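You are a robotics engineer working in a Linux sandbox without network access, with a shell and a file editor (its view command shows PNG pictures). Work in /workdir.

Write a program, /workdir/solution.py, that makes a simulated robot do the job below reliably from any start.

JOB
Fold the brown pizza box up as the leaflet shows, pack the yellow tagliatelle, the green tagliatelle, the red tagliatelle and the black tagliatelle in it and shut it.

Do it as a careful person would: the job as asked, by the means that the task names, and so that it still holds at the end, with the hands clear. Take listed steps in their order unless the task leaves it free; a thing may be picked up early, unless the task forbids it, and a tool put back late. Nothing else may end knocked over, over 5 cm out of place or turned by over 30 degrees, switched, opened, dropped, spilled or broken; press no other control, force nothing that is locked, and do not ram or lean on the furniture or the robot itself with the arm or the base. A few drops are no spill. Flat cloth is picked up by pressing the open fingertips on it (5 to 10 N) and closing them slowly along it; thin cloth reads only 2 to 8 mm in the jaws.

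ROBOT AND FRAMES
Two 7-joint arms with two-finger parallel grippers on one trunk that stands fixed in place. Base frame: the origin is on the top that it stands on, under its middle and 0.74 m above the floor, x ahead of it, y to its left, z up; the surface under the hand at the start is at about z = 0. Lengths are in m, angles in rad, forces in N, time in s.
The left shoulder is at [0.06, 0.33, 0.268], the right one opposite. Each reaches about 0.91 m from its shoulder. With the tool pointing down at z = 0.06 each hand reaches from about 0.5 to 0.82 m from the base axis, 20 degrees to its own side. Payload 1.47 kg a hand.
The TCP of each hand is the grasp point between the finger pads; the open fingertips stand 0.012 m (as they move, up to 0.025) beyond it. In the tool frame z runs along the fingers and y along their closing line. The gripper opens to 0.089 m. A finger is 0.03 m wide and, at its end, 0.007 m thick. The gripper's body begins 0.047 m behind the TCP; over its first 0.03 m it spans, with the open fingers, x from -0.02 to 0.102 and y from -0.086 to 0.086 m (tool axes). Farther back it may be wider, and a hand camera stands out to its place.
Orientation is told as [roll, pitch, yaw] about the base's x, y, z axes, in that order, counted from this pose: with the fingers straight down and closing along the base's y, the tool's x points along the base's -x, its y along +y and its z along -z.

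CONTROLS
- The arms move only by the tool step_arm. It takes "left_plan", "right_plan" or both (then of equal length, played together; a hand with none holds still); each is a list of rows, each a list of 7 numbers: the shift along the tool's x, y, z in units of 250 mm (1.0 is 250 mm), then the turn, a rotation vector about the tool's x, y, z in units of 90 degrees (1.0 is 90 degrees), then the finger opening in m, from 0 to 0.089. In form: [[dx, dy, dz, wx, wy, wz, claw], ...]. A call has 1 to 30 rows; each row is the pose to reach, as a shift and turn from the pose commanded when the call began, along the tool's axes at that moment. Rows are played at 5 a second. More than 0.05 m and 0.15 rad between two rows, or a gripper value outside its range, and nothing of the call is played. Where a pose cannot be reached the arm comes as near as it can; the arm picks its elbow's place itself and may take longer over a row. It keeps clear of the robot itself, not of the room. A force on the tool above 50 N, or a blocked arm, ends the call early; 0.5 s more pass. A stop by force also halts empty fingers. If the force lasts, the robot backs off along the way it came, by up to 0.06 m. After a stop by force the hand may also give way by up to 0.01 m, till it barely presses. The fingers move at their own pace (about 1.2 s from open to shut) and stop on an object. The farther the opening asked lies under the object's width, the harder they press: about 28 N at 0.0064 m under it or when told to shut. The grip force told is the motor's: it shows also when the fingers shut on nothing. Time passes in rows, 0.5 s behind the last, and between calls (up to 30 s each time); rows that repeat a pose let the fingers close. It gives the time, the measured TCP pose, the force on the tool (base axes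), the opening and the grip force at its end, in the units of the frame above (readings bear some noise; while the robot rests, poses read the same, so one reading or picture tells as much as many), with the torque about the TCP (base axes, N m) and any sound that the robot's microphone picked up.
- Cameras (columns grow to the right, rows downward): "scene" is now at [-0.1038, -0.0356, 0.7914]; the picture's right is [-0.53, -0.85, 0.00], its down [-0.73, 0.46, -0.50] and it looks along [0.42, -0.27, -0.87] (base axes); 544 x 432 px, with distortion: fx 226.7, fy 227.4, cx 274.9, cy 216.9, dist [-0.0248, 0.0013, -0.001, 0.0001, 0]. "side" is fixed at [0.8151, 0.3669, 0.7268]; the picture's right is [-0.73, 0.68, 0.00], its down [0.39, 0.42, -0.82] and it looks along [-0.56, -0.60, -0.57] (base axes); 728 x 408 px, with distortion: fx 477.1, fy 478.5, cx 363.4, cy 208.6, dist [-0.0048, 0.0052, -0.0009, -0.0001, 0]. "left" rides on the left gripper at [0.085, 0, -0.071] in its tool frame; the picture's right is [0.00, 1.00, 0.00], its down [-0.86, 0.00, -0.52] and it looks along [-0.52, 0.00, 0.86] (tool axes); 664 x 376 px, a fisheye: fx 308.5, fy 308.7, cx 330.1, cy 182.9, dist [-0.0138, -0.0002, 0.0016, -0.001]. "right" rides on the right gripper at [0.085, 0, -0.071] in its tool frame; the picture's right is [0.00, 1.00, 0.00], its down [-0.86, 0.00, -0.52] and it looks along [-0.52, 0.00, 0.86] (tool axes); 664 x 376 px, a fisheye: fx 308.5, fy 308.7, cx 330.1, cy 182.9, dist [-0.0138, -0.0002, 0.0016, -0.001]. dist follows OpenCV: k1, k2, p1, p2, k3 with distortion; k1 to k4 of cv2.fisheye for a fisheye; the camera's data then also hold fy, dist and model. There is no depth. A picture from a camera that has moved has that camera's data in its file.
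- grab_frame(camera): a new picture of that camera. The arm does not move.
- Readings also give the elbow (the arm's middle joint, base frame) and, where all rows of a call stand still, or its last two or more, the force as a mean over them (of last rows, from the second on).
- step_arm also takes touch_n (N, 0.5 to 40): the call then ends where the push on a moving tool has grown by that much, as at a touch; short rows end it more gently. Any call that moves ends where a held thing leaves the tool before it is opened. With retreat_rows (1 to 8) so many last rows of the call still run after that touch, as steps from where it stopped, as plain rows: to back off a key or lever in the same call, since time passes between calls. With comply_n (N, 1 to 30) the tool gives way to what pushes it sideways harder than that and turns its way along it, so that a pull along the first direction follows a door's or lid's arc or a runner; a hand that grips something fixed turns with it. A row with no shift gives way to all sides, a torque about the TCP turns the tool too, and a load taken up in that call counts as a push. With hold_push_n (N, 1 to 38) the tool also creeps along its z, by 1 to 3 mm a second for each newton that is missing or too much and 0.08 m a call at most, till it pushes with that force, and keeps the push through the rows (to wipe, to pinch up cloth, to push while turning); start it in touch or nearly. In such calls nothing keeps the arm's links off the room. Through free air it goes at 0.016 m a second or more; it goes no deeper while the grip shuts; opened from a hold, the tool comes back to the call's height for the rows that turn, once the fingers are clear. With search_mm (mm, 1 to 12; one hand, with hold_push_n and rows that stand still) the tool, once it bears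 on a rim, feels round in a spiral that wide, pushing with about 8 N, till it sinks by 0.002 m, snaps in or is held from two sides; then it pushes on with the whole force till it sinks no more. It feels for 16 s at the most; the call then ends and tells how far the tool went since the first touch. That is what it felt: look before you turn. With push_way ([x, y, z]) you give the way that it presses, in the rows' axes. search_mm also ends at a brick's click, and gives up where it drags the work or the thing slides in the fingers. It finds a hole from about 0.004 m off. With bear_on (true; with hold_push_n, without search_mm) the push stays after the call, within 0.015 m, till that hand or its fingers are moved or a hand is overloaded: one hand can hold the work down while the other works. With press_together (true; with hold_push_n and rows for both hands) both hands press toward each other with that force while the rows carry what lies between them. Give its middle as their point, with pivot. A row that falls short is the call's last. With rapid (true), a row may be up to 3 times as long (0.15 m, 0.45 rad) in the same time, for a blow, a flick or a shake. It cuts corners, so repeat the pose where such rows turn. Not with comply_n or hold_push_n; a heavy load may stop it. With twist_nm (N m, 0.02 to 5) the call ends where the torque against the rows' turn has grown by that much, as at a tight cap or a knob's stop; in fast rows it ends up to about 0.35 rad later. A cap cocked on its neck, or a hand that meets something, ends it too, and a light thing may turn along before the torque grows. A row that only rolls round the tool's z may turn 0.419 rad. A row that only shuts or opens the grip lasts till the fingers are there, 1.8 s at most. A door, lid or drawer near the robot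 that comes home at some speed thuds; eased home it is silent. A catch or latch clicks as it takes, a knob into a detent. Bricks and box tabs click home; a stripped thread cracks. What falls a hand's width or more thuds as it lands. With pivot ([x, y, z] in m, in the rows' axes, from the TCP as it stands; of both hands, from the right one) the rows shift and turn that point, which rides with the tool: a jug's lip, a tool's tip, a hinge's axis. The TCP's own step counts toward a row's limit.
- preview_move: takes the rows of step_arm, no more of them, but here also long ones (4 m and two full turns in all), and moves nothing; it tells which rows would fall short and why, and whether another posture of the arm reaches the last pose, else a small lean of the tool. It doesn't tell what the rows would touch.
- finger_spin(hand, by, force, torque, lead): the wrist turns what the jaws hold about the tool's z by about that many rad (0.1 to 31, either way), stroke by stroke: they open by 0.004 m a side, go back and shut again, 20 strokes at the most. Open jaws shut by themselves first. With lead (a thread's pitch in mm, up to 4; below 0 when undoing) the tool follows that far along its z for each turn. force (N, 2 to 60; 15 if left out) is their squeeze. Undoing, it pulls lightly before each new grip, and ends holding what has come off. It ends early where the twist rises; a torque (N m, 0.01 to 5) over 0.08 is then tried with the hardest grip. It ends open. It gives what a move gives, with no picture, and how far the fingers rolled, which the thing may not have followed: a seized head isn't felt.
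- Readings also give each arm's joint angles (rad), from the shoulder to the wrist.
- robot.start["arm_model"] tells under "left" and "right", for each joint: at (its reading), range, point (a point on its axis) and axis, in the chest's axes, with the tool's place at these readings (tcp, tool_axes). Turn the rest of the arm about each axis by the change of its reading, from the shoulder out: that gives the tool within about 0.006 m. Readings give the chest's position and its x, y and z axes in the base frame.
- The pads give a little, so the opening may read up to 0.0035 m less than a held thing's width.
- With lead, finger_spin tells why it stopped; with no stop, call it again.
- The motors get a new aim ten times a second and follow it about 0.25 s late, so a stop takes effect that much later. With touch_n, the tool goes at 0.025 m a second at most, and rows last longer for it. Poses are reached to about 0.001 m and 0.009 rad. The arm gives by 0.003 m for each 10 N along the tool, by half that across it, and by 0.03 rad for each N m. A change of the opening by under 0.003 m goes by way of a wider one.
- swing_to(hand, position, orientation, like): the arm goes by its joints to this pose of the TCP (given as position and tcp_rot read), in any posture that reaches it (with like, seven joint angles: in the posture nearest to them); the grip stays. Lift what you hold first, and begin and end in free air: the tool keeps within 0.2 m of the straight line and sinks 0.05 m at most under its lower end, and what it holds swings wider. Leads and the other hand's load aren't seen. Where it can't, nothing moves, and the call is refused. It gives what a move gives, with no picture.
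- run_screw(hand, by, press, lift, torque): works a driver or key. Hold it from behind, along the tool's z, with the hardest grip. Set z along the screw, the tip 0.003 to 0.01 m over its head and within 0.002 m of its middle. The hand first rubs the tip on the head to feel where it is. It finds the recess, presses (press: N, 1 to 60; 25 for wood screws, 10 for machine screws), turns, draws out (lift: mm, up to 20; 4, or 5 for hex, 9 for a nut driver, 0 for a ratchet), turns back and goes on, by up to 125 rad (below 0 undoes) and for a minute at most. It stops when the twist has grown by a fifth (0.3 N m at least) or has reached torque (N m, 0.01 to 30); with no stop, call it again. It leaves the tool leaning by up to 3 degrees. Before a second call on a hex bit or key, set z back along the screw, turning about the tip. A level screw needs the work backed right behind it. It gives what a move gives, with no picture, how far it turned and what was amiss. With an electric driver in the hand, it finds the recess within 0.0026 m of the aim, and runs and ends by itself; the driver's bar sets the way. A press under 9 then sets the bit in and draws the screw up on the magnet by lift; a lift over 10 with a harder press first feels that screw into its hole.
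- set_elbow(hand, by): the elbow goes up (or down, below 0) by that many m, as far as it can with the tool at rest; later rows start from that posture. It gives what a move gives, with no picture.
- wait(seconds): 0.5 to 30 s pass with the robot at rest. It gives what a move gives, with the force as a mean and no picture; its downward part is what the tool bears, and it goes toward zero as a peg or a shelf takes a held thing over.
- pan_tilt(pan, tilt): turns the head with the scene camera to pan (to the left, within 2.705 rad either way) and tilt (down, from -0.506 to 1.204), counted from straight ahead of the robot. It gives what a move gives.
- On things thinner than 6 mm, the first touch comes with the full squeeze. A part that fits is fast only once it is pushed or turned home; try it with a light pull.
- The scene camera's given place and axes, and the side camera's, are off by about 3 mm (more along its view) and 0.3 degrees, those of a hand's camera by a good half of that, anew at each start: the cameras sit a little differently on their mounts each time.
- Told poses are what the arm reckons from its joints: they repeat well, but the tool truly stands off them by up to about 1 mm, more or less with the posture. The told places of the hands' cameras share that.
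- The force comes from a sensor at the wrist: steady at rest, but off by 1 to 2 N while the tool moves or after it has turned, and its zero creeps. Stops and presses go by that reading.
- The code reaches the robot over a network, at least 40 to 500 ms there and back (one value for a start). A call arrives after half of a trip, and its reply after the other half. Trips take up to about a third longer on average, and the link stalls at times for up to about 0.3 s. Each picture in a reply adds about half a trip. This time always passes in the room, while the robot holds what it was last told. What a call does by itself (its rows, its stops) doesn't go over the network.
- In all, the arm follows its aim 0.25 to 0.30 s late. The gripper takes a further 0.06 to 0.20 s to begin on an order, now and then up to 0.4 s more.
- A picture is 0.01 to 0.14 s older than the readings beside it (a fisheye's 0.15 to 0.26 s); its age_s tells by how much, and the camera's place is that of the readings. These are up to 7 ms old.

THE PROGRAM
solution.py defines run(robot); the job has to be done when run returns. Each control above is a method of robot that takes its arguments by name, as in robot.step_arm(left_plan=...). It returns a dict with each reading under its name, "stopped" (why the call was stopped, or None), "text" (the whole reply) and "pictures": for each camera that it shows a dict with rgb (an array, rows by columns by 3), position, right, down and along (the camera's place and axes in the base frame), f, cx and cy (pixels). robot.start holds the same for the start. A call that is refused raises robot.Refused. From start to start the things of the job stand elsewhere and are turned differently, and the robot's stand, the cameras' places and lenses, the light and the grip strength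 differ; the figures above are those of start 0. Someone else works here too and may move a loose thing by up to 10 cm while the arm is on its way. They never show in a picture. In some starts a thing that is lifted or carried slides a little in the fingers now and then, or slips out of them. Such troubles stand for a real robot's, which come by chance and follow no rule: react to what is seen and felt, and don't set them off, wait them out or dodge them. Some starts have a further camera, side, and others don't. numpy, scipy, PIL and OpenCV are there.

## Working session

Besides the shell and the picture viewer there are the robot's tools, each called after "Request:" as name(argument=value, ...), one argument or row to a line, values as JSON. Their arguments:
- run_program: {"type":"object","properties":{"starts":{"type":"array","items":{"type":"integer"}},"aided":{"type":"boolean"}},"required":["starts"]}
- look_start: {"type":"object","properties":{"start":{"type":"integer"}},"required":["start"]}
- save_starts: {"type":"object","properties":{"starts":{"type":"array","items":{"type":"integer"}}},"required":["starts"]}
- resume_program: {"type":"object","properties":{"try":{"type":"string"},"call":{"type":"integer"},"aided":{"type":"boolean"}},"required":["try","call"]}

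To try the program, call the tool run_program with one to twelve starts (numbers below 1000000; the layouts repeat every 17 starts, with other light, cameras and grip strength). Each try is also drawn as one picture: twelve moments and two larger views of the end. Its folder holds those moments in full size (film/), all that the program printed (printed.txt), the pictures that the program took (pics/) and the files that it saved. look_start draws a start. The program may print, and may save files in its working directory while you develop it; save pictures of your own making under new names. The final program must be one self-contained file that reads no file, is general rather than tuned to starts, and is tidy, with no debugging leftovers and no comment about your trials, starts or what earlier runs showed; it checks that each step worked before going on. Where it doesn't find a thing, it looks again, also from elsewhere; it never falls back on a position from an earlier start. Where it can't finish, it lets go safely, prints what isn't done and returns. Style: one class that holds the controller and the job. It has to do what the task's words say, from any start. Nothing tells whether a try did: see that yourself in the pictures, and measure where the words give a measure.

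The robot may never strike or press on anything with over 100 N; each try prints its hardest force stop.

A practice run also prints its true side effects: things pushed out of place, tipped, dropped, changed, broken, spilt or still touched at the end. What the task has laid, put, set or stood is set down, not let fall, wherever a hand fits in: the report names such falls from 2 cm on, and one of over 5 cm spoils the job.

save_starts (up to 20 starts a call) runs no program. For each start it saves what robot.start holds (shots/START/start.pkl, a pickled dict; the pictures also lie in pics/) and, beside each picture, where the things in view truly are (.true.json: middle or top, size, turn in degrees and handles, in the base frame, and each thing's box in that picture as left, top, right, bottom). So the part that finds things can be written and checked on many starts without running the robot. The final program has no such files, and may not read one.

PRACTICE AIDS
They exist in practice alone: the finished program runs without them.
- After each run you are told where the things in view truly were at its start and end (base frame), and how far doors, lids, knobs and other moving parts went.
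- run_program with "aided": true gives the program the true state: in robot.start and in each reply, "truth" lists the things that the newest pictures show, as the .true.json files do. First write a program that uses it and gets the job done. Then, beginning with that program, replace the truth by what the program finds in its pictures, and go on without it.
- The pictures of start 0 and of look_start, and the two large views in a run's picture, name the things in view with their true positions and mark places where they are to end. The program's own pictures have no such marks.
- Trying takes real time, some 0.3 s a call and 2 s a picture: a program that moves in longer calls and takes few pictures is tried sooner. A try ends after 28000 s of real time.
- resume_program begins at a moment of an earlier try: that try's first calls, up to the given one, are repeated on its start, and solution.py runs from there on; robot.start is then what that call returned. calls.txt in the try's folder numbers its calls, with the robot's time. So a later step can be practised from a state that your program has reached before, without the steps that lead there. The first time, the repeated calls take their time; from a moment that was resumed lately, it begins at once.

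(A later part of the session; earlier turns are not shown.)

```bash
cd /workdir; python3 -c "
import cv2,numpy as np,pickle
for cam in ['scene','side']:
  ims=[]
  for i in range(17):
    s=pickle.load(open(f'shots/{i}/start.pkl','rb'))
    if cam in s['pictures']:
        im=s['pictures'][cam]['rgb'][:,:,::-1].copy()
        im=cv2.resize(im,(544,432) if cam=='scene' else (728,408))
        cv2.putText(im,str(i),(10,30),0,1,(0,0,255),2)
        ims.append(im)
    if cam=='scene': print(i,s['left_position'],s['right_position'],s.get('head pan, tilt'),s.get('chest position'),s['pictures']['scene']['position'],s['left_joint angles'],s['right_joint angles'], s['left_tcp_rot'],s['right_tcp_rot'],[(k,v['rgb'].shape,v['f']) for k,v in s['pictures'].items()], s['arm_model']['left']['point'][0], s['arm_model']['right']['point'][0])
  while len(ims)%9: ims.append(ims[0]*0)
  for k in range(len(ims)//9):
    cv2.imwrite(f'pics/all_{cam}{k}.png',np.vstack([np.hstack(ims[k*9+r*3:k*9+r*3+3]) for r in range(3)]))
s=pickle.load(open(f'shots/1/start.pkl','rb'));print(s['text'])
"
```

```text
0 [0.3844, -0.0749, 0.3232] [0.0681, -0.7306, 0.341] [-0.564, 1.049] [0.0002, 0.0001, 0.2681] [-0.1038 -0.0356  0.7914] [0.815, 0.138, 0.087, 1.602, -0.012, 1.401, -2.238] [-1.388, -0.267, -0.141, 1.991, -0.037, 1.415, 1.627] [0.0, 0.0, 0.0] [0.0, -0.001, -0.002] [('scene', (432, 544, 3), 226.7), ('right', (376, 664, 3), 308.5), ('left', (376, 664, 3), 308.5), ('side', (408, 728, 3), 477.1)] [0.06, 0.33, 0.0] [0.06, -0.33, 0.0]
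1 [0.4618, -0.0261, 0.3388] [0.0683, -0.7305, 0.2954] None [-0.0001, 0.0, 0.268] [ 1.4614 -0.2332  1.4486] [0.461, 0.218, 0.309, 1.464, -0.066, 1.47, -2.372] [-1.527, -0.264, -0.019, 2.121, -0.005, 1.285, 1.597] [0.0, 0.0, 0.0] [0.0, 0.0, 0.0] [('scene', (432, 544, 3), 565.6), ('right', (376, 664, 3), 308.5), ('left', (376, 664, 3), 308.5), ('side', (408, 728, 3), 324.7)] [0.06, 0.33, 0.0] [0.06, -0.33, 0.0]
2 [0.4576, -0.071, 0.2339] [0.0686, -0.7302, 0.307] None [-0.0001, -0.0001, 0.2681] [-0.3981 -0.7732  0.7576] [0.614, 0.323, 0.208, 1.618, -0.072, 1.208, -2.306] [-1.531, -0.267, -0.016, 2.091, -0.003, 1.318, 1.595] [0.0, -0.002, -0.002] [0.0, 0.0, 0.0] [('scene', (432, 544, 3), 506.2), ('right', (376, 664, 3), 308.5), ('left', (376, 664, 3), 308.5), ('side', (408, 728, 3), 356.2)] [0.06, 0.33, 0.0] [0.06, -0.33, 0.0]
3 [0.3863, -0.066, 0.3414] [0.3727, -0.5362, 0.3412] None [-0.0, 0.0001, 0.2679] [ 0.956  -0.666   0.6863] [0.567, 0.127, 0.344, 1.571, -0.044, 1.45, -2.229] [-0.972, -0.372, 0.316, 2.066, 0.115, 1.433, 2.449] [0.0, 0.0, 0.0] [0.0, 0.0, 0.0] [('scene', (432, 544, 3), 436.0), ('right', (376, 664, 3), 308.5), ('left', (376, 664, 3), 308.5), ('side', (408, 728, 3), 546.3)] [0.06, 0.33, 0.0] [0.06, -0.33, 0.0]
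4 [0.3906, -0.0269, 0.2615] [0.3836, -0.5134, 0.3412] None [-0.0, 0.0001, 0.268] [ 0.8594 -0.5787  0.7523] [0.75, 0.037, 0.075, 1.902, -0.003, 1.204, -2.316] [-1.087, -0.408, 0.456, 2.07, 0.178, 1.447, 2.454] [0.0, 0.0, 0.0] [0.002, 0.001, 0.0] [('scene', (432, 544, 3), 435.7), ('right', (376, 664, 3), 308.5), ('left', (376, 664, 3), 308.5), ('side', (408, 728, 3), 546.3)] [0.06, 0.33, 0.0] [0.06, -0.33, 0.0]
5 [0.3887, -0.0411, 0.3265] [0.0686, -0.7308, 0.2627] [-0.688, 1.042] [0.0001, 0.0, 0.268] [-0.1083 -0.0425  0.7919] [0.757, 0.058, 0.093, 1.693, -0.005, 1.393, -2.293] [-1.515, -0.251, -0.031, 2.203, -0.007, 1.19, 1.6] [0.0, 0.0, -0.002] [0.0, -0.002, -0.002] [('scene', (432, 544, 3), 292.4), ('right', (376, 664, 3), 308.5), ('left', (376, 664, 3), 308.5), ('side', (408, 728, 3), 515.7)] [0.06, 0.33, 0.0] [0.06, -0.33, 0.0]
6 [0.3882, 0.0516, 0.2944] [0.4225, -0.3419, 0.3098] [0.026, 1.082] [0.0001, -0.0002, 0.268] [-0.0957  0.0016  0.7893] [0.702, -0.164, 0.002, 2.026, 0.0, 1.279, -2.438] [1.068, -0.66, -0.819, 2.168, -0.468, 1.473, -2.726] [0.0, 0.0, 0.0] [0.0, 0.0, 0.002] [('scene', (432, 544, 3), 271.7), ('right', (376, 664, 3), 308.5), ('left', (376, 664, 3), 308.5), ('side', (408, 728, 3), 546.3)] [0.06, 0.33, 0.0] [0.06, -0.33, 0.0]
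7 [0.3859, -0.065, 0.3368] [0.0684, -0.7305, 0.3402] None [-0.0002, -0.0001, 0.2682] [0.9711 0.0375 0.8609] [0.785, 0.119, 0.103, 1.588, -0.012, 1.436, -2.251] [-1.531, -0.265, -0.016, 1.993, -0.003, 1.412, 1.595] [0.0, 0.0, 0.0] [0.001, 0.0, 0.0] [('scene', (432, 544, 3), 396.0), ('right', (376, 664, 3), 308.5), ('left', (376, 664, 3), 308.5), ('side', (408, 728, 3), 327.6)] [0.06, 0.33, 0.0] [0.06, -0.33, 0.0]
8 [0.3902, -0.0314, 0.3274] [0.0686, -0.7304, 0.2585] None [-0.0, 0.0001, 0.268] [ 0.9994 -0.5612  0.6997] [0.654, 0.035, 0.18, 1.716, -0.005, 1.391, -2.306] [-1.56, -0.25, 0.01, 2.213, 0.002, 1.178, 1.59] [0.0, 0.0, 0.0] [0.0, 0.0, 0.0] [('scene', (432, 544, 3), 469.1), ('right', (376, 664, 3), 308.5), ('left', (376, 664, 3), 308.5), ('side', (408, 728, 3), 379.4)] [0.06, 0.33, 0.0] [0.06, -0.33, 0.0]
9 [0.3854, -0.0706, 0.3329] [0.0684, -0.7303, 0.3301] None [0.0, -0.0002, 0.2681] [ 1.0558 -0.0397  0.7402] [0.817, 0.131, 0.077, 1.583, -0.01, 1.428, -2.246] [-1.388, -0.269, -0.14, 2.025, -0.038, 1.384, 1.627] [0.0, 0.0, 0.0] [0.0, 0.0, 0.0] [('scene', (432, 544, 3), 407.6), ('right', (376, 664, 3), 308.5), ('left', (376, 664, 3), 308.5), ('side', (408, 728, 3), 546.3)] [0.06, 0.33, 0.0] [0.06, -0.33, 0.0]
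10 [0.463, -0.0064, 0.3024] [0.0682, -0.7306, 0.2931] None [0.0001, -0.0001, 0.268] [-0.2601  0.2775  0.94  ] [0.529, 0.159, 0.183, 1.637, -0.03, 1.347, -2.426] [-1.539, -0.265, -0.01, 2.129, -0.003, 1.276, 1.593] [0.0, 0.0, 0.0] [-0.002, 0.002, 0.002] [('scene', (432, 544, 3), 349.0), ('right', (376, 664, 3), 308.5), ('left', (376, 664, 3), 308.5), ('side', (408, 728, 3), 452.1)] [0.06, 0.33, 0.0] [0.06, -0.33, 0.0]
11 [0.4631, -0.012, 0.2561] [0.0684, -0.7304, 0.3392] None [0.0, -0.0001, 0.2679] [ 1.1639 -0.3034  1.1462] [0.522, 0.182, 0.199, 1.74, -0.038, 1.22, -2.41] [-1.491, -0.265, -0.052, 1.997, -0.014, 1.408, 1.604] [-0.002, -0.002, 0.002] [0.0, 0.0, 0.0] [('scene', (432, 544, 3), 565.6), ('right', (376, 664, 3), 308.5), ('left', (376, 664, 3), 308.5), ('side', (408, 728, 3), 380.9)] [0.06, 0.33, 0.0] [0.06, -0.33, 0.0]
12 [0.3894, -0.042, 0.3348] [0.0684, -0.7303, 0.2329] None [0.0, -0.0, 0.2678] [ 0.919  -0.5006  0.8576] [0.77, 0.063, 0.08, 1.662, -0.005, 1.417, -2.29] [-1.471, -0.232, -0.073, 2.271, -0.019, 1.103, 1.607] [0.0, 0.0, 0.002] [0.0, 0.001, 0.0] [('scene', (432, 544, 3), 479.2), ('right', (376, 664, 3), 308.5), ('left', (376, 664, 3), 308.5), ('side', (408, 728, 3), 354.0)] [0.06, 0.33, 0.0] [0.06, -0.33, 0.0]
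13 [0.4913, -0.0137, 0.3028] [0.0691, -0.7306, 0.3419] None [-0.0, 0.0002, 0.268] [ 1.0967 -0.5247  1.198 ] [0.454, 0.264, 0.262, 1.504, -0.068, 1.384, -2.423] [-1.515, -0.265, -0.03, 1.99, -0.007, 1.415, 1.599] [0.0, 0.002, 0.002] [-0.002, 0.0, 0.002] [('scene', (432, 544, 3), 565.6), ('right', (376, 664, 3), 308.5), ('left', (376, 664, 3), 308.5), ('side', (408, 728, 3), 457.0)] [0.06, 0.33, 0.0] [0.06, -0.33, 0.0]
14 [0.3866, 0.0604, 0.3231] [0.3895, -0.25, 0.3209] None [0.0002, -0.0001, 0.2679] [-0.2923 -0.4735  0.8837] [0.628, -0.192, 0.056, 1.972, 0.012, 1.358, -2.463] [1.293, -0.73, -0.74, 2.199, -0.466, 1.531, -2.426] [-0.002, 0.0, 0.0] [0.002, 0.0, 0.0] [('scene', (432, 544, 3), 426.9), ('right', (376, 664, 3), 308.5), ('left', (376, 664, 3), 308.5), ('side', (408, 728, 3), 546.3)] [0.06, 0.33, 0.0] [0.06, -0.33, 0.0]
15 [0.4623, -0.013, 0.2597] [0.069, -0.7303, 0.2383] None [-0.0001, -0.0001, 0.2681] [ 1.0541 -0.4405  0.7274] [0.524, 0.185, 0.199, 1.728, -0.038, 1.236, -2.409] [-1.442, -0.237, -0.099, 2.26, -0.026, 1.119, 1.614] [0.0, 0.0, 0.0] [0.0, 0.0, 0.002] [('scene', (432, 544, 3), 453.1), ('right', (376, 664, 3), 308.5), ('left', (376, 664, 3), 308.5), ('side', (408, 728, 3), 546.3)] [0.06, 0.33, 0.0] [0.06, -0.33, 0.0]
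16 [0.3891, -0.0417, 0.2398] [0.0689, -0.7302, 0.3334] None [-0.0001, -0.0, 0.268] [-0.1705  0.2184  0.972 ] [0.639, 0.084, 0.215, 1.911, -0.019, 1.15, -2.281] [-1.525, -0.267, -0.021, 2.014, -0.005, 1.395, 1.597] [0.0, 0.0, 0.0] [0.0, 0.0, 0.002] [('scene', (432, 544, 3), 353.6), ('right', (376, 664, 3), 308.5), ('left', (376, 664, 3), 308.5), ('side', (408, 728, 3), 393.6)] [0.06, 0.33, 0.0] [0.06, -0.33, 0.0]
clock: 0.0
left_position: [0.4618, -0.0261, 0.3388]
left_tcp_rot: [0.0, 0.0, 0.0]
left_contact_force: [0.0, 0.0, 0.0]
left_moment: [0.0, 0.0, 0.0]
left_opening: 0.0888
left_grasp_force: 0.1
left_joint angles: [0.461, 0.218, 0.309, 1.464, -0.066, 1.47, -2.372]
left_elbow: [0.153, 0.266, 0.543]
right_position: [0.0683, -0.7305, 0.2954]
right_tcp_rot: [0.0, 0.0, 0.0]
right_contact_force: [0.0, 0.0, 0.0]
right_moment: [0.0, 0.0, 0.0]
right_opening: 0.0888
right_grasp_force: 0.1
right_joint angles: [-1.527, -0.264, -0.019, 2.121, -0.005, 1.285, 1.597]
right_elbow: [0.058, -0.304, 0.565]
chest position: [-0.0001, 0.0, 0.268]
chest axes: [[1.0, 0.0, 0.0], [0.0, 1.0, 0.0], [0.0, 0.0, 1.0]]
```

View /workdir/pics/all_scene0.png

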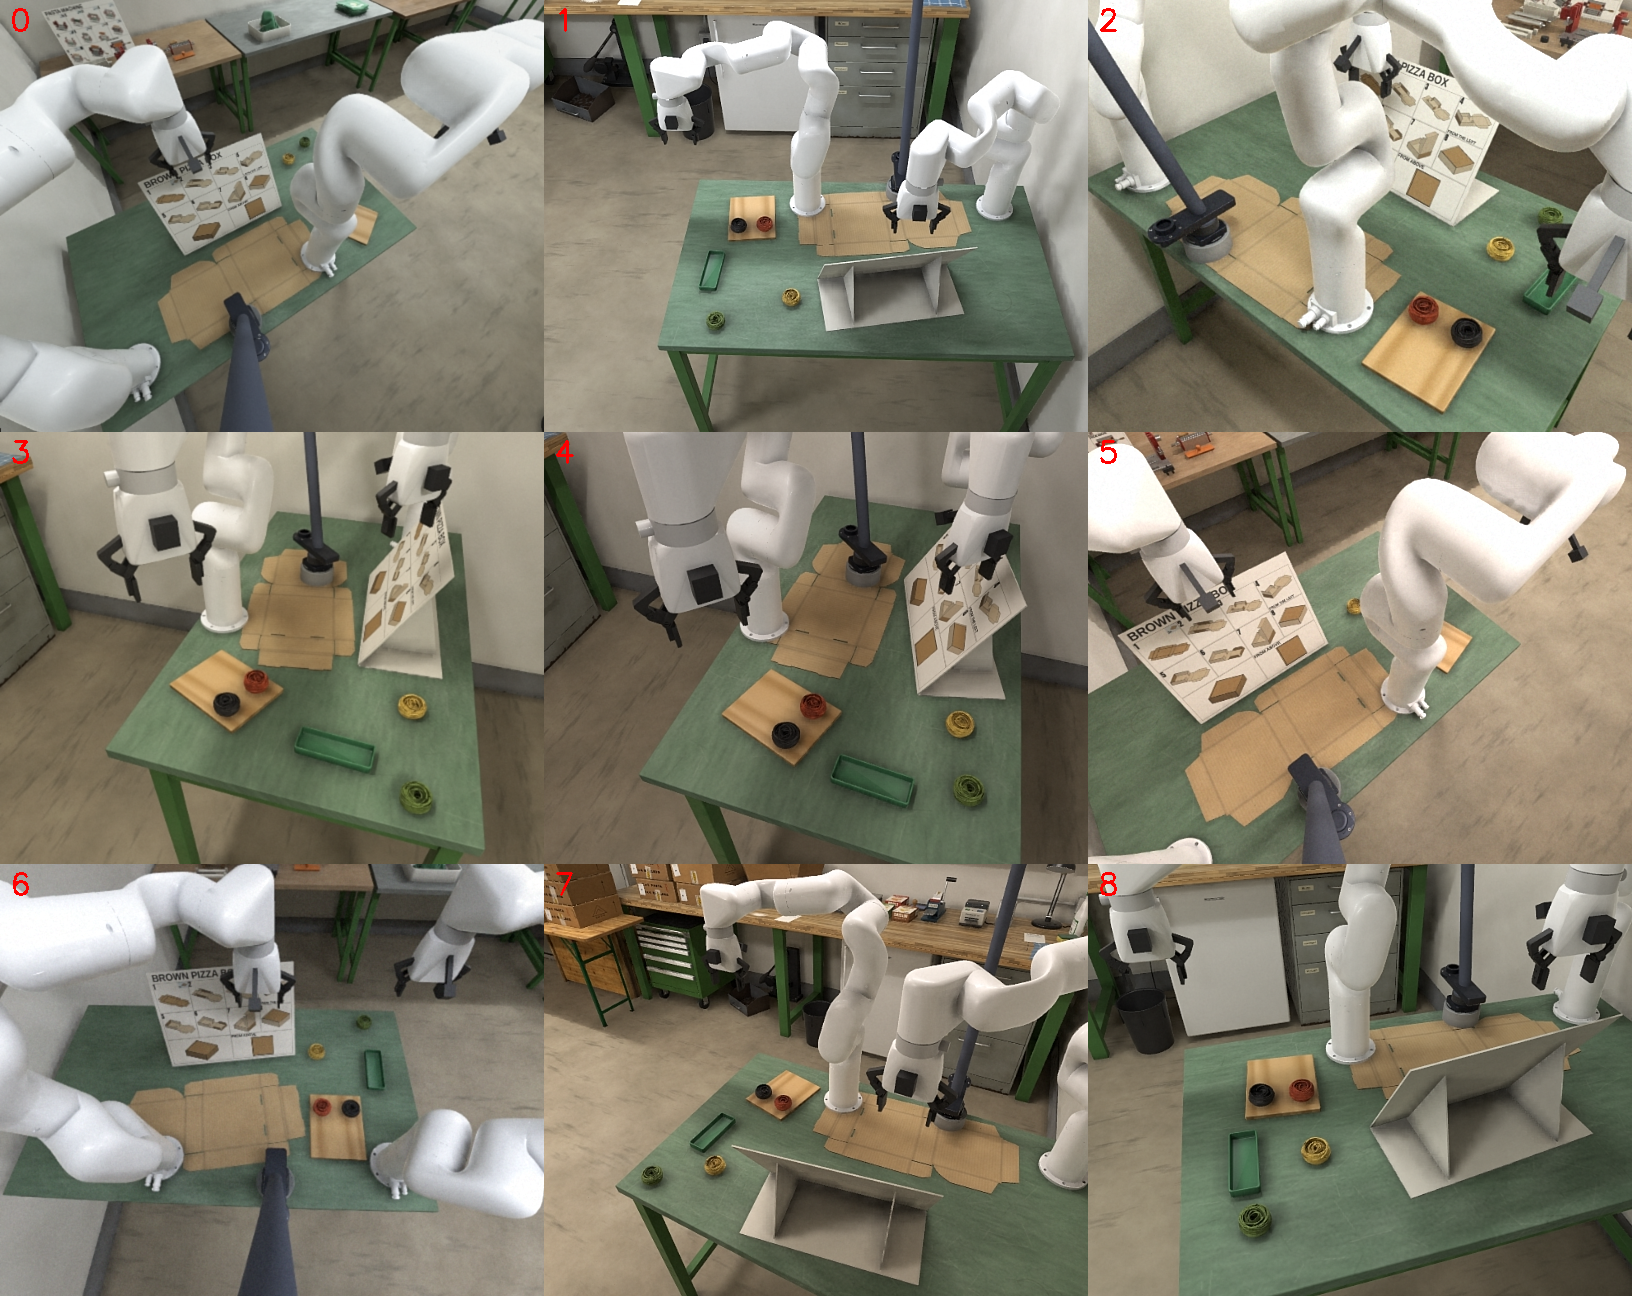

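View /workdir/pics/all_scene1.png

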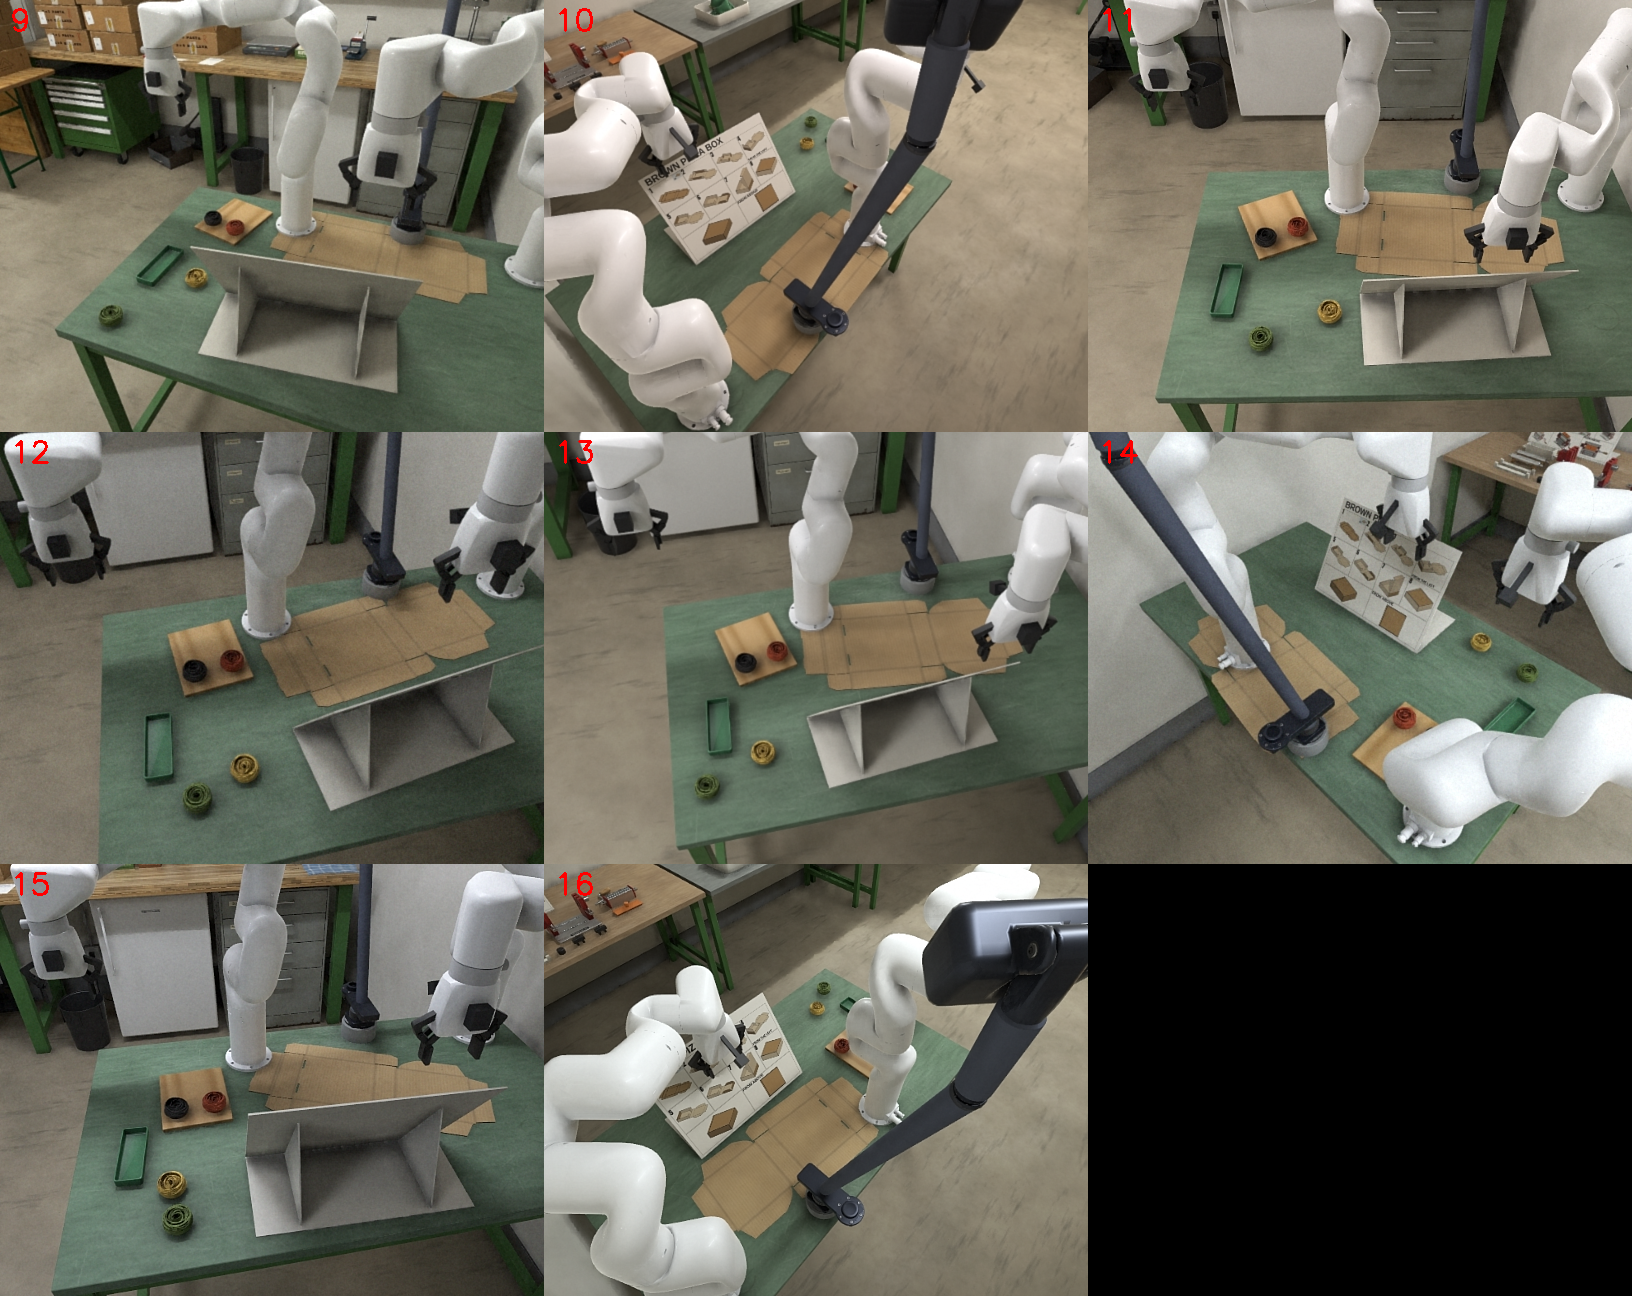

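```bash
mkdir -p /workdir/dev; cd /workdir; cat > dev/lib0.py <<'EOF'
import numpy as np, cv2, json, pickle
from scipy.spatial.transform import Rotation as Rot, Slerp
R0=np.diag([-1.,1.,-1.])
def rpy(r,p,y): return Rot.from_euler('xyz',[r,p,y]).as_matrix()@R0
def unit(v): v=np.asarray(v,float); return v/np.linalg.norm(v)
def frame(z,y):
    z=unit(z); y=np.asarray(y,float); y=unit(y-z*(y@z)); return np.column_stack([np.cross(y,z),y,z])
class C:
    def __init__(s,robot):
        s.r=robot; s.last=robot.start; s.cmd={}; s.op={}
        for h in('left','right'): s.sync(h); s.op[h]=min(0.089,s.last[h+'_opening'])
    def pose(s,h): return np.array(s.last[h+'_position']),rpy(*s.last[h+'_tcp_rot'])
    def sync(s,h): s.cmd[h]=s.pose(h)
    def show(s,tag=''):
        l=s.last
        print(tag,'t=%.1f'%l['clock'],'stop',l['stopped'])
        for h in('left','right'):
            print('   ',h,l[h+'_position'],l[h+'_tcp_rot'],'F',l[h+'_contact_force'],'op',l[h+'_opening'],l[h+'_grasp_force'],'q',l[h+'_joint angles'])
    def path(s,h,way,step=0.04,rstep=0.14):
        p,R=s.cmd[h]; op=s.op[h]; out=[]
        for w in way:
            q=np.array(w[0],float) if w[0] is not None else p; S=w[1] if len(w)>1 and w[1] is not None else R
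            if len(w)>2 and w[2] is not None: op=w[2]
            rv=Rot.from_matrix(R.T@S).as_rotvec()
            n=max(1,int(np.ceil(max(np.linalg.norm(q-p)/step,np.linalg.norm(rv)/rstep))))
            for i in range(1,n+1): out.append((p+(q-p)*i/n,R@Rot.from_rotvec(rv*i/n).as_matrix(),op))
            p,R=q,S
        return out
    def rows(s,h,ps):
        p,R=s.cmd[h]
        return [[*(R.T@(q-p)/0.25).tolist(),*(Rot.from_matrix(R.T@S).as_rotvec()/(np.pi/2)).tolist(),float(o)] for q,S,o in ps]
    def play(s,plans,**kw):
        n=max(len(v) for v in plans.values())
        plans={h:v+[v[-1]]*(n-len(v)) for h,v in plans.items()}
        for i in range(0,n,20):
            s.last=s.r.step_arm(**{h+'_plan':s.rows(h,v[i:i+20]) for h,v in plans.items()},**kw)
            for h,v in plans.items():
                q,S,o=v[i:i+20][-1]; s.cmd[h]=(q,S); s.op[h]=o
            if s.last['stopped']:
                for h in plans: s.sync(h)
                print('STOPPED',s.last['stopped']); return False
        return True
    def go(s,h,*way,step=0.04,rstep=0.14,**kw): return s.play({h:s.path(h,way,step,rstep)},**kw)
    def pic(s,c):
        r=s.r.grab_frame(camera=c); return r
EOF
cat > dev/e1.py <<'EOF'
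def run(robot):
    c=C(robot)
    c.go('left',([0.25,-0.12,0.34],rpy(0,0,0)))
    print(c.last['text']); print(c.last.keys(), c.last.get('pictures',{}).keys())
    c.go('left',([0.28,-0.126,0.25],rpy(0,-0.5,0)))
    r=c.pic('left'); print(r['text'],r.keys())
    json.dump(r['truth'],open('truth.json','w'))
    c.go('left',([0.33,-0.04,0.22],rpy(0,-0.5,0))); c.pic('left'); c.show()
    c.go('left',([0.33,-0.21,0.22],rpy(0,-0.5,0))); c.pic('left'); c.show()
    c.go('left',([0.29,-0.21,0.16],rpy(0,-0.5,0))); c.pic('left'); c.show()
    c.go('left',([0.29,-0.04,0.16],rpy(0,-0.5,0))); c.pic('left'); c.show()
    c.go('left',([0.25,-0.05,0.28],rpy(0,0.3,0))); c.pic('left'); c.show()
    c.go('left',([0.20,-0.15,0.14],rpy(0,0.3,0))); c.pic('left'); c.show()
    c.go('left',([0.22,0.05,0.14],rpy(0,0.3,0))); c.pic('left'); c.show()
    print(c.last['text'])
EOF
cat dev/lib0.py dev/e1.py > solution.py
```

```text
(no output)
```

Request:
run_program(
  starts=[0],
  aided=true,
)

```text
start 0: the program ran to its end; ended at 16 s after 17 calls; force stops 0; side effects: none; picture: runs/002_start0/film.png
truly, at the start (base frame, m): brown pizza box middle [0.136, -0.154, 0.002], turned -1.0 degrees; yellow tagliatelle middle [0.506, -0.5, 0.014], turned 104.0 degrees; brown pizza box inside top [0.136, -0.152, 0.003], turned -1.0 degrees; green tagliatelle middle [0.556, -0.629, 0.014], turned -16.0 degrees; red tagliatelle middle [0.14, -0.465, 0.026], turned -160.0 degrees; black tagliatelle middle [0.184, -0.542, 0.026], turned -120.0 degrees; leaflet middle [0.41, -0.126, 0.133], turned -91.0 degrees; brown pizza box right back ear middle [0.255, -0.033, 0.002], turned to 0.0 degrees (shut 90.0, open 0.0); brown pizza box right side middle [0.254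, -0.155, 0.002], turned to 0.0 degrees (shut 90.0, open 0.0); brown pizza box right lid wing middle [0.247, 0.089, 0.002], turned to 0.0 degrees (shut 90.0, open 0.0); pasta board middle [0.118, -0.528, 0.006], turned -60.0 degrees; brown pizza box right front ear middle [0.253, -0.278, 0.002], turned to -0.0 degrees (shut 90.0, open 0.0); brown pizza box back wall middle [0.137, -0.031, 0.002], turned to -0.0 degrees (shut 90.0, open 0.0); brown pizza box lid middle [0.139, 0.087, 0.002], turned to 0.0 degrees (shut 90.0, open 0.0)
truly, at the end (base frame, m): brown pizza box middle [0.136, -0.154, 0.002], turned -1.0 degrees; yellow tagliatelle middle [0.506, -0.5, 0.014], turned 104.0 degrees; brown pizza box inside top [0.136, -0.152, 0.003], turned -1.0 degrees; green tagliatelle middle [0.556, -0.629, 0.014], turned -16.0 degrees; red tagliatelle middle [0.14, -0.465, 0.026], turned -160.0 degrees; black tagliatelle middle [0.184, -0.542, 0.026], turned -120.0 degrees; brown pizza box right lid wing middle [0.247, 0.089, 0.002], turned to 0.0 degrees (shut 90.0, open 0.0); brown pizza box right back ear middle [0.255, -0.033, 0.002], turned to 0.0 degrees (shut 90.0, open 0.0); brown pizza box lid middle [0.139, 0.087, 0.002], turned to 0.0 degrees (shut 90.0, open 0.0); brown pizza box back wall middle [0.137, -0.031, 0.002], turned to -0.0 degrees (shut 90.0, open 0.0); brown pizza box lid flap middle [0.14, 0.201, 0.002], turned to 0.0 degrees (shut 90.0, open 0.0); brown pizza box left lid wing middle [0.031, 0.092, 0.002], turned to 0.0 degrees (shut 90.0, open 0.0); leaflet middle [0.41, -0.126, 0.133], turned -91.0 degrees; brown pizza box right side middle [0.254, -0.155, 0.002], turned to 0.0 degrees (shut 90.0, open 0.0); brown pizza box left back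 ear middle [0.019, -0.03, 0.002], turned to 0.0 degrees (shut 90.0, open 0.0); brown pizza box left side middle [0.018, -0.153, 0.002], turned to 0.0 degrees (shut 90.0, open 0.0)
truly, parts that move: brown pizza box right back ear turns from 90 (shut) to 0 (open) degrees: 0 at the start, 0 to 0 on the way, 0 at the end; brown pizza box right side turns from 90 (shut) to 0 (open) degrees: 0 at the start, 0 to 0 on the way, 0 at the end; brown pizza box right lid wing turns from 90 (shut) to 0 (open) degrees: 0 at the start, 0 to 0 on the way, 0 at the end; brown pizza box right front ear turns from 90 (shut) to 0 (open) degrees: -0 at the start, -0 to -0 on the way, -0 at the end; brown pizza box back wall turns from 90 (shut) to 0 (open) degrees: -0 at the start, -0 to -0 on the way, -0 at the end; brown pizza box lid turns from 90 (shut) to 0 (open) degrees: 0 at the start, 0 to 0 on the way, 0 at the end; brown pizza box front wall turns from 90 (shut) to 0 (open) degrees: -0 at the start, -0 to -0 on the way, -0 at the end; brown pizza box wall top turns from 90 (shut) to 0 (open) degrees: -0 at the start, -0 to -0 on the way, -0 at the end
ht [0.0677, -0.7307, 0.3411] [0.0, -0.001, -0.002] F [0.2, -0.4, -0.1] op 0.0888 0.1 q [-1.388, -0.267, -0.141, 1.99, -0.037, 1.415, 1.625]
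 t=7.7 stop None
    left [0.2997, -0.2101, 0.1749] [0.0, -0.499, 0.002] F [-0.3, -0.6, -0.3] op 0.0888 0.0 q [1.091, 0.38, 0.244, 1.785, -0.71, 0.977, -1.421]
    right [0.0678, -0.7306, 0.3411] [0.0, -0.001, -0.002] F [-0.3, -0.3, 0.0] op 0.0888 0.0 q [-1.388, -0.267, -0.141, 1.99, -0.037, 1.415, 1.625]
 t=9.6 stop None
    left [0.2999, -0.0395, 0.1744] [-0.002, -0.499, 0.002] F [-0.3, -0.8, -0.2] op 0.0888 0.0 q [0.948, -0.136, 0.208, 2.438, -0.66, 0.738, -1.508]
    right [0.0678, -0.7306, 0.341] [0.0, -0.001, -0.002] F [-0.1, 0.0, 0.2] op 0.0888 0.1 q [-1.388, -0.267, -0.141, 1.99, -0.037, 1.415, 1.625]
 t=11.6 stop None
    left [0.2592, -0.0507, 0.2954] [-0.002, 0.295, -0.003] F [0.1, 0.0, 0.3] op 0.0888 0.1 q [0.953, -0.037, 0.002, 1.881, 0.243, 1.473, -2.234]
    right [0.0677, -0.7306, 0.3411] [0.0, 0.0, -0.002] F [0.1, 0.1, -0.2] op 0.0888 0.1 q [-1.388, -0.267, -0.141, 1.991, -0.037, 1.415, 1.625]
 t=13.5 stop None
    left [0.2097, -0.1502, 0.1549] [0.002, 0.298, -0.002] F [-0.3, 0.4, 0.5] op 0.0888 0.0 q [1.047, 0.278, 0.12, 1.906, 0.271, 1.098, -2.121]
    right [0.0677, -0.7306, 0.3411] [0.0, 0.0, -0.002] F [0.1, 0.0, -0.1] op 0.0888 0.1 q [-1.388, -0.267, -0.141, 1.991, -0.037, 1.415, 1.625]
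 t=15.6 stop None
    left [0.2291, 0.0502, 0.1545] [-0.002, 0.299, -0.002] F [0.1, 0.4, 0.1] op 0.0888 0.1 q [0.951, -0.237, -0.066, 2.498, 0.244, 1.084, -2.393]
    right [0.0678, -0.7306, 0.3411] [0.0, -0.001, -0.002] F [0.3, 0.1, 0.3] op 0.0888 0.0 q [-1.386, -0.267, -0.141, 1.99, -0.037, 1.415, 1.625]
clock: 15.6
left_position: [0.2291, 0.0502, 0.1545]
left_tcp_rot: [-0.002, 0.299, -0.002]
left_contact_force: [0.1, 0.4, 0.1]
left_moment: [-0.06, 0.0, 0.01]
left_opening: 0.0888
left_grasp_force: 0.1
left_joint angles: [0.951, -0.237, -0.066, 2.498, 0.244, 1.084, -2.393]
left_elbow: [0.052, 0.347, 0.5649]
right_position: [0.0678, -0.7306, 0.3411]
right_tcp_rot: [0.0, -0.001, -0.002]
right_contact_force: [0.3, 0.1, 0.3]
right_moment: [-0.01, 0.06, 0.01]
right_opening: 0.0888
right_grasp_force: 0.0
right_joint angles: [-1.386, -0.267, -0.141, 1.99, -0.037, 1.415, 1.625]
right_elbow: [0.0479, -0.3049, 0.5639]
left joints allow a turn about the tool's z of: [0.698, -5.585]
chest position: [0.0002, 0.0001, 0.2681]
chest axes: [[1.0, 0.0001, 0.0], [-0.0001, 1.0, 0.0], [0.0, 0.0, 1.0]]
head pan, tilt: [-0.564, 1.049]
```

```bash
cd /workdir; ls -R runs/002_start0; head -c 3000 runs/002_start0/printed.txt; cat runs/002_start0/calls.txt | cut -c1-200
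```

```text
runs/002_start0:
calls.txt
film
film.png
pics
printed.txt
solution.py
truth.json

runs/002_start0/film:
00_0s.png
01_0s.png
02_6s.png
03_6s.png
04_6s.png
05_6s.png
06_12s.png
07_12s.png
08_12s.png
09_12s.png
10_16s.png
11_16s.png

runs/002_start0/pics:
000_left.json
000_left.png
000_right.json
000_right.png
000_scene.json
000_scene.png
000_side.json
000_side.png
003_left.json
003_left.png
005_left.json
005_left.png
008_left.json
008_left.png
010_left.json
010_left.png
012_left.json
012_left.png
015_left.json
015_left.png
017_left.json
017_left.png
019_left.json
019_left.png
clock: 1.4
left_position: [0.2497, -0.12, 0.3404]
left_tcp_rot: [0.0, -0.002, 0.0]
left_contact_force: [0.1, -0.3, 0.4]
left_moment: [0.05, 0.02, 0.0]
left_opening: 0.0888
left_grasp_force: 0.1
left_joint angles: [0.948, 0.035, 0.23, 1.679, -0.01, 1.428, -1.962]
left_elbow: [0.0861, 0.2732, 0.5591]
right_position: [0.0677, -0.7306, 0.341]
right_tcp_rot: [0.0, 0.0, -0.002]
right_contact_force: [-0.3, 0.2, -0.1]
right_moment: [-0.04, -0.04, -0.01]
right_opening: 0.0888
right_grasp_force: 0.0
right_joint angles: [-1.388, -0.267, -0.141, 1.99, -0.037, 1.415, 1.625]
right_elbow: [0.0479, -0.3049, 0.5639]
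left joints allow a turn about the tool's z of: [1.047, -4.887]
chest position: [0.0002, 0.0001, 0.2681]
chest axes: [[1.0, 0.0, 0.0], [0.0, 1.0, 0.0], [0.0, 0.0, 1.0]]
head pan, tilt: [-0.564, 1.049]
dict_keys(['stopped', 'text', 'clock', 'left_position', 'left_tcp_rot', 'left_contact_force', 'left_moment', 'left_opening', 'left_grasp_force', 'left_joint angles', 'left_elbow', 'right_position', 'right_tcp_rot', 'right_contact_force', 'right_moment', 'right_opening', 'right_grasp_force', 'right_joint angles', 'right_elbow', "left joints allow a turn about the tool's z of", 'chest position', 'chest axes', 'head pan, tilt', 'truth', 'pictures']) dict_keys([])
taken dict_keys(['stopped', 'text', 'taken', 'truth', 'pictures'])
 t=4.5 stop None
    left [0.3296, -0.04, 0.2197] [0.002, -0.498, 0.002] F [-0.3, -0.8, -0.4] op 0.0888 0.0 q [0.901, -0.169, 0.197, 2.346, -0.578, 0.812, -1.667]
    right [0.0678, -0.7306, 0.341] [0.0, -0.001, -0.002] F [-0.1, 0.1, -0.1] op 0.0888 0.0 q [-1.388, -0.265, -0.141, 1.99, -0.037, 1.415, 1.625]
 t=6.4 stop None
    left [0.3294, -0.2104, 0.2196] [0.0, -0.498, 0.002] F [0.1, -0.7, -0.4] op 0.0888 0.0 q [1.056, 0.356, 0.239, 1.698, -0.658, 1.044, -1.541]
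    right [0.0677, -0.7307, 0.3411] [0.0, -0.001, -0.002] F [0.2, -0.4, -0.1] op 0.0888 0.1 q [-1.388, -0.267, -0.141, 1.99, -0.037, 1.415, 1.625]
 t=7.7 stop None
    left [0.2997, -0.2101, 0.1749] [0.0, -0.499, 0.002] F [-0.3, -0.6, -0.3] op 0.0888 0.0 q [1.091, 0.38, 0.244, 1.785, -0.71, 0.977, -1.421]
    right [0.0678, -0.7306, 0.3411] [0.0, -0.001, -0.002] F [-0.3, -0.3, 0.0] op 0.0888 0.0 q [-1.388, -0.267, -0.141, 1.99, -0.037, 1.415, 1.625]
 t=9.6 stop None
    left [0.2999, -0.0395, 0.1744] [-0.002, -0.499, 0.002] F [-0.3, -0.8, -0.2] op 0.0888 0.0 q [0.948, -0.136, 0.208, 2.438, -0.66, 0.738, -1.508]
    right [0.0678, -0.7306, 0.341] [0.0, -0.001, -0.002] F [-0.1, 0.0, 0.2] op 0.0888 0.1 q [-1.388, -0.267, -0.141, 1.99, -0.037, 1.415, 1.625]
 t=11.6 stop None
    left [0.2592, -0.0507, 0.2954] [-0.002, 0.295, -0.003] F [0.1, 0.0, 0.3] op 0.0888 0.1 q [0.953, -0.037, 0.002, 1.881, 0.243, 1.473, -2.234]
    right [0.0677, -0.7306, 0.3411] [0.0, 0.0, -0.002] F [0.1, 0.1, -0.2] op 0.0888 0.1 q [-1.388, -0.267, -0.141, 1.991, -0.037, 1.415, 1.625]
 t=13.5 stop None
    left [0.2097, -0.1502, 0.1549] [0.002, 0.298, -0.002] F [-0.3, 0.4, 0.5] op 0.0888 0.0 q [1.047, 1 1.4 s step_arm
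2 3.0 s step_arm
3 3.2 s grab_frame
4 4.5 s step_arm
5 4.6 s grab_frame
6 6.4 s step_arm
7 6.5 s grab_frame
8 7.7 s step_arm
9 7.8 s grab_frame
10 9.6 s step_arm
11 9.7 s grab_frame
12 11.6 s step_arm
13 11.8 s grab_frame
14 13.5 s step_arm
15 13.6 s grab_frame
16 15.6 s step_arm
17 15.8 s grab_frame
```

View /workdir/runs/002_start0/film.png

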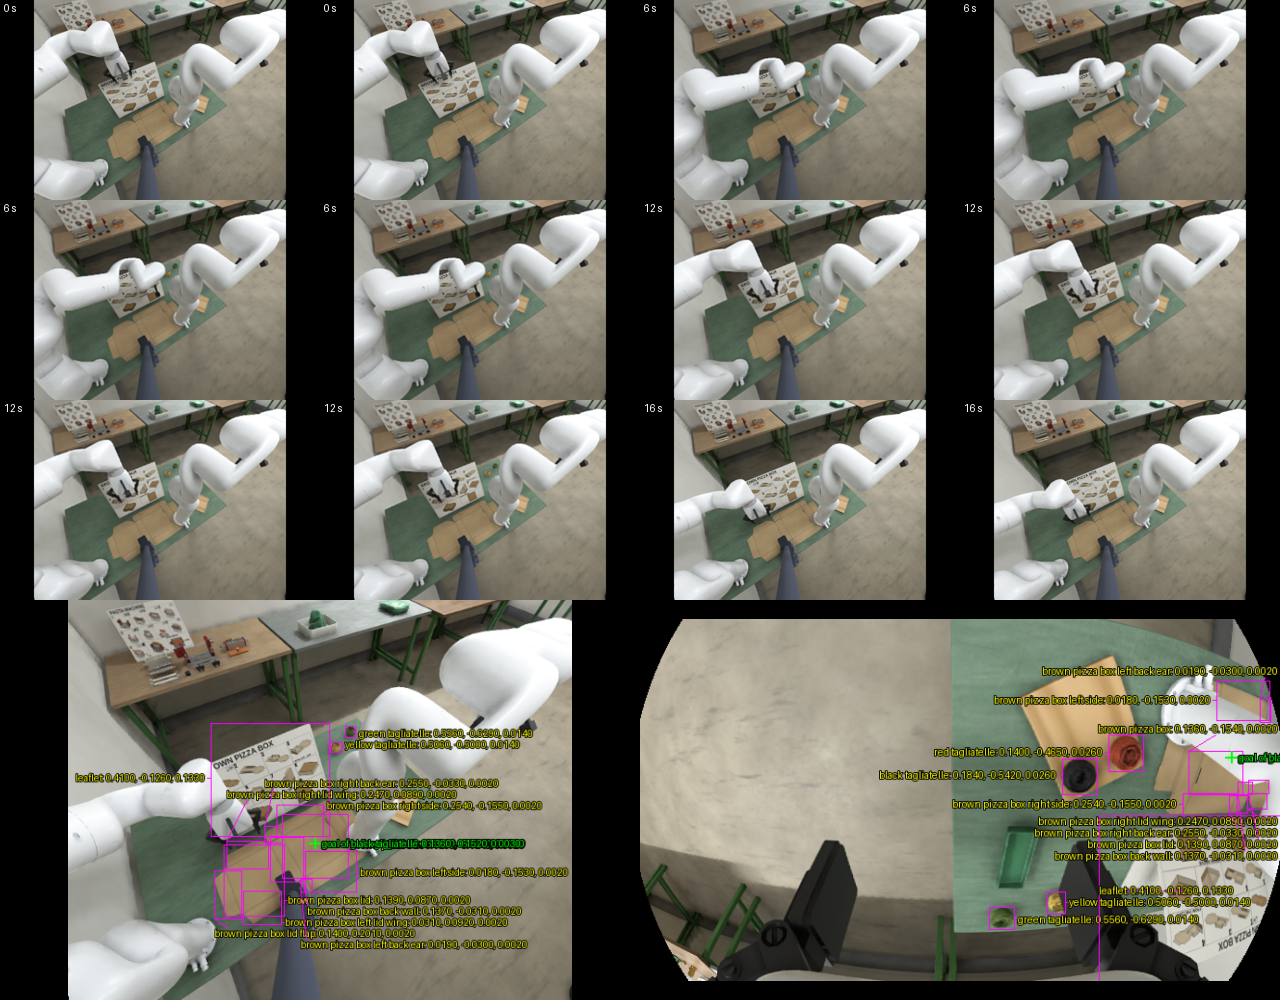

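```bash
cd /workdir; cat > dev/mont.py <<'EOF'
import sys,cv2,numpy as np,glob,os
def mont(files,out,cols=2,scale=1.0,rot=False):
    ims=[]
    for f in files:
        im=cv2.imread(f)
        if rot: im=im[::-1,::-1].copy()
        im=cv2.resize(im,None,fx=scale,fy=scale,interpolation=cv2.INTER_CUBIC if scale>1 else cv2.INTER_AREA)
        cv2.putText(im,os.path.basename(f)[:-4],(5,16),0,0.55,(0,0,255),2); ims.append(im)
    H=max(i.shape[0] for i in ims);W=max(i.shape[1] for i in ims)
    ims=[cv2.copyMakeBorder(i,0,H-i.shape[0],0,W-i.shape[1],0) for i in ims]
    while len(ims)%cols: ims.append(ims[0]*0)
    cv2.imwrite(out,np.vstack([np.hstack(ims[i:i+cols]) for i in range(0,len(ims),cols)]))
if __name__=='__main__':
    mont(sys.argv[3:],'/workdir/pics/m.png',int(sys.argv[1]),float(sys.argv[2]))
EOF
P=runs/002_start0/pics; python3 dev/mont.py 2 1.4 $P/003_left.png $P/005_left.png $P/008_left.png $P/010_left.png $P/012_left.png $P/015_left.png
```

```text
(no output)
```

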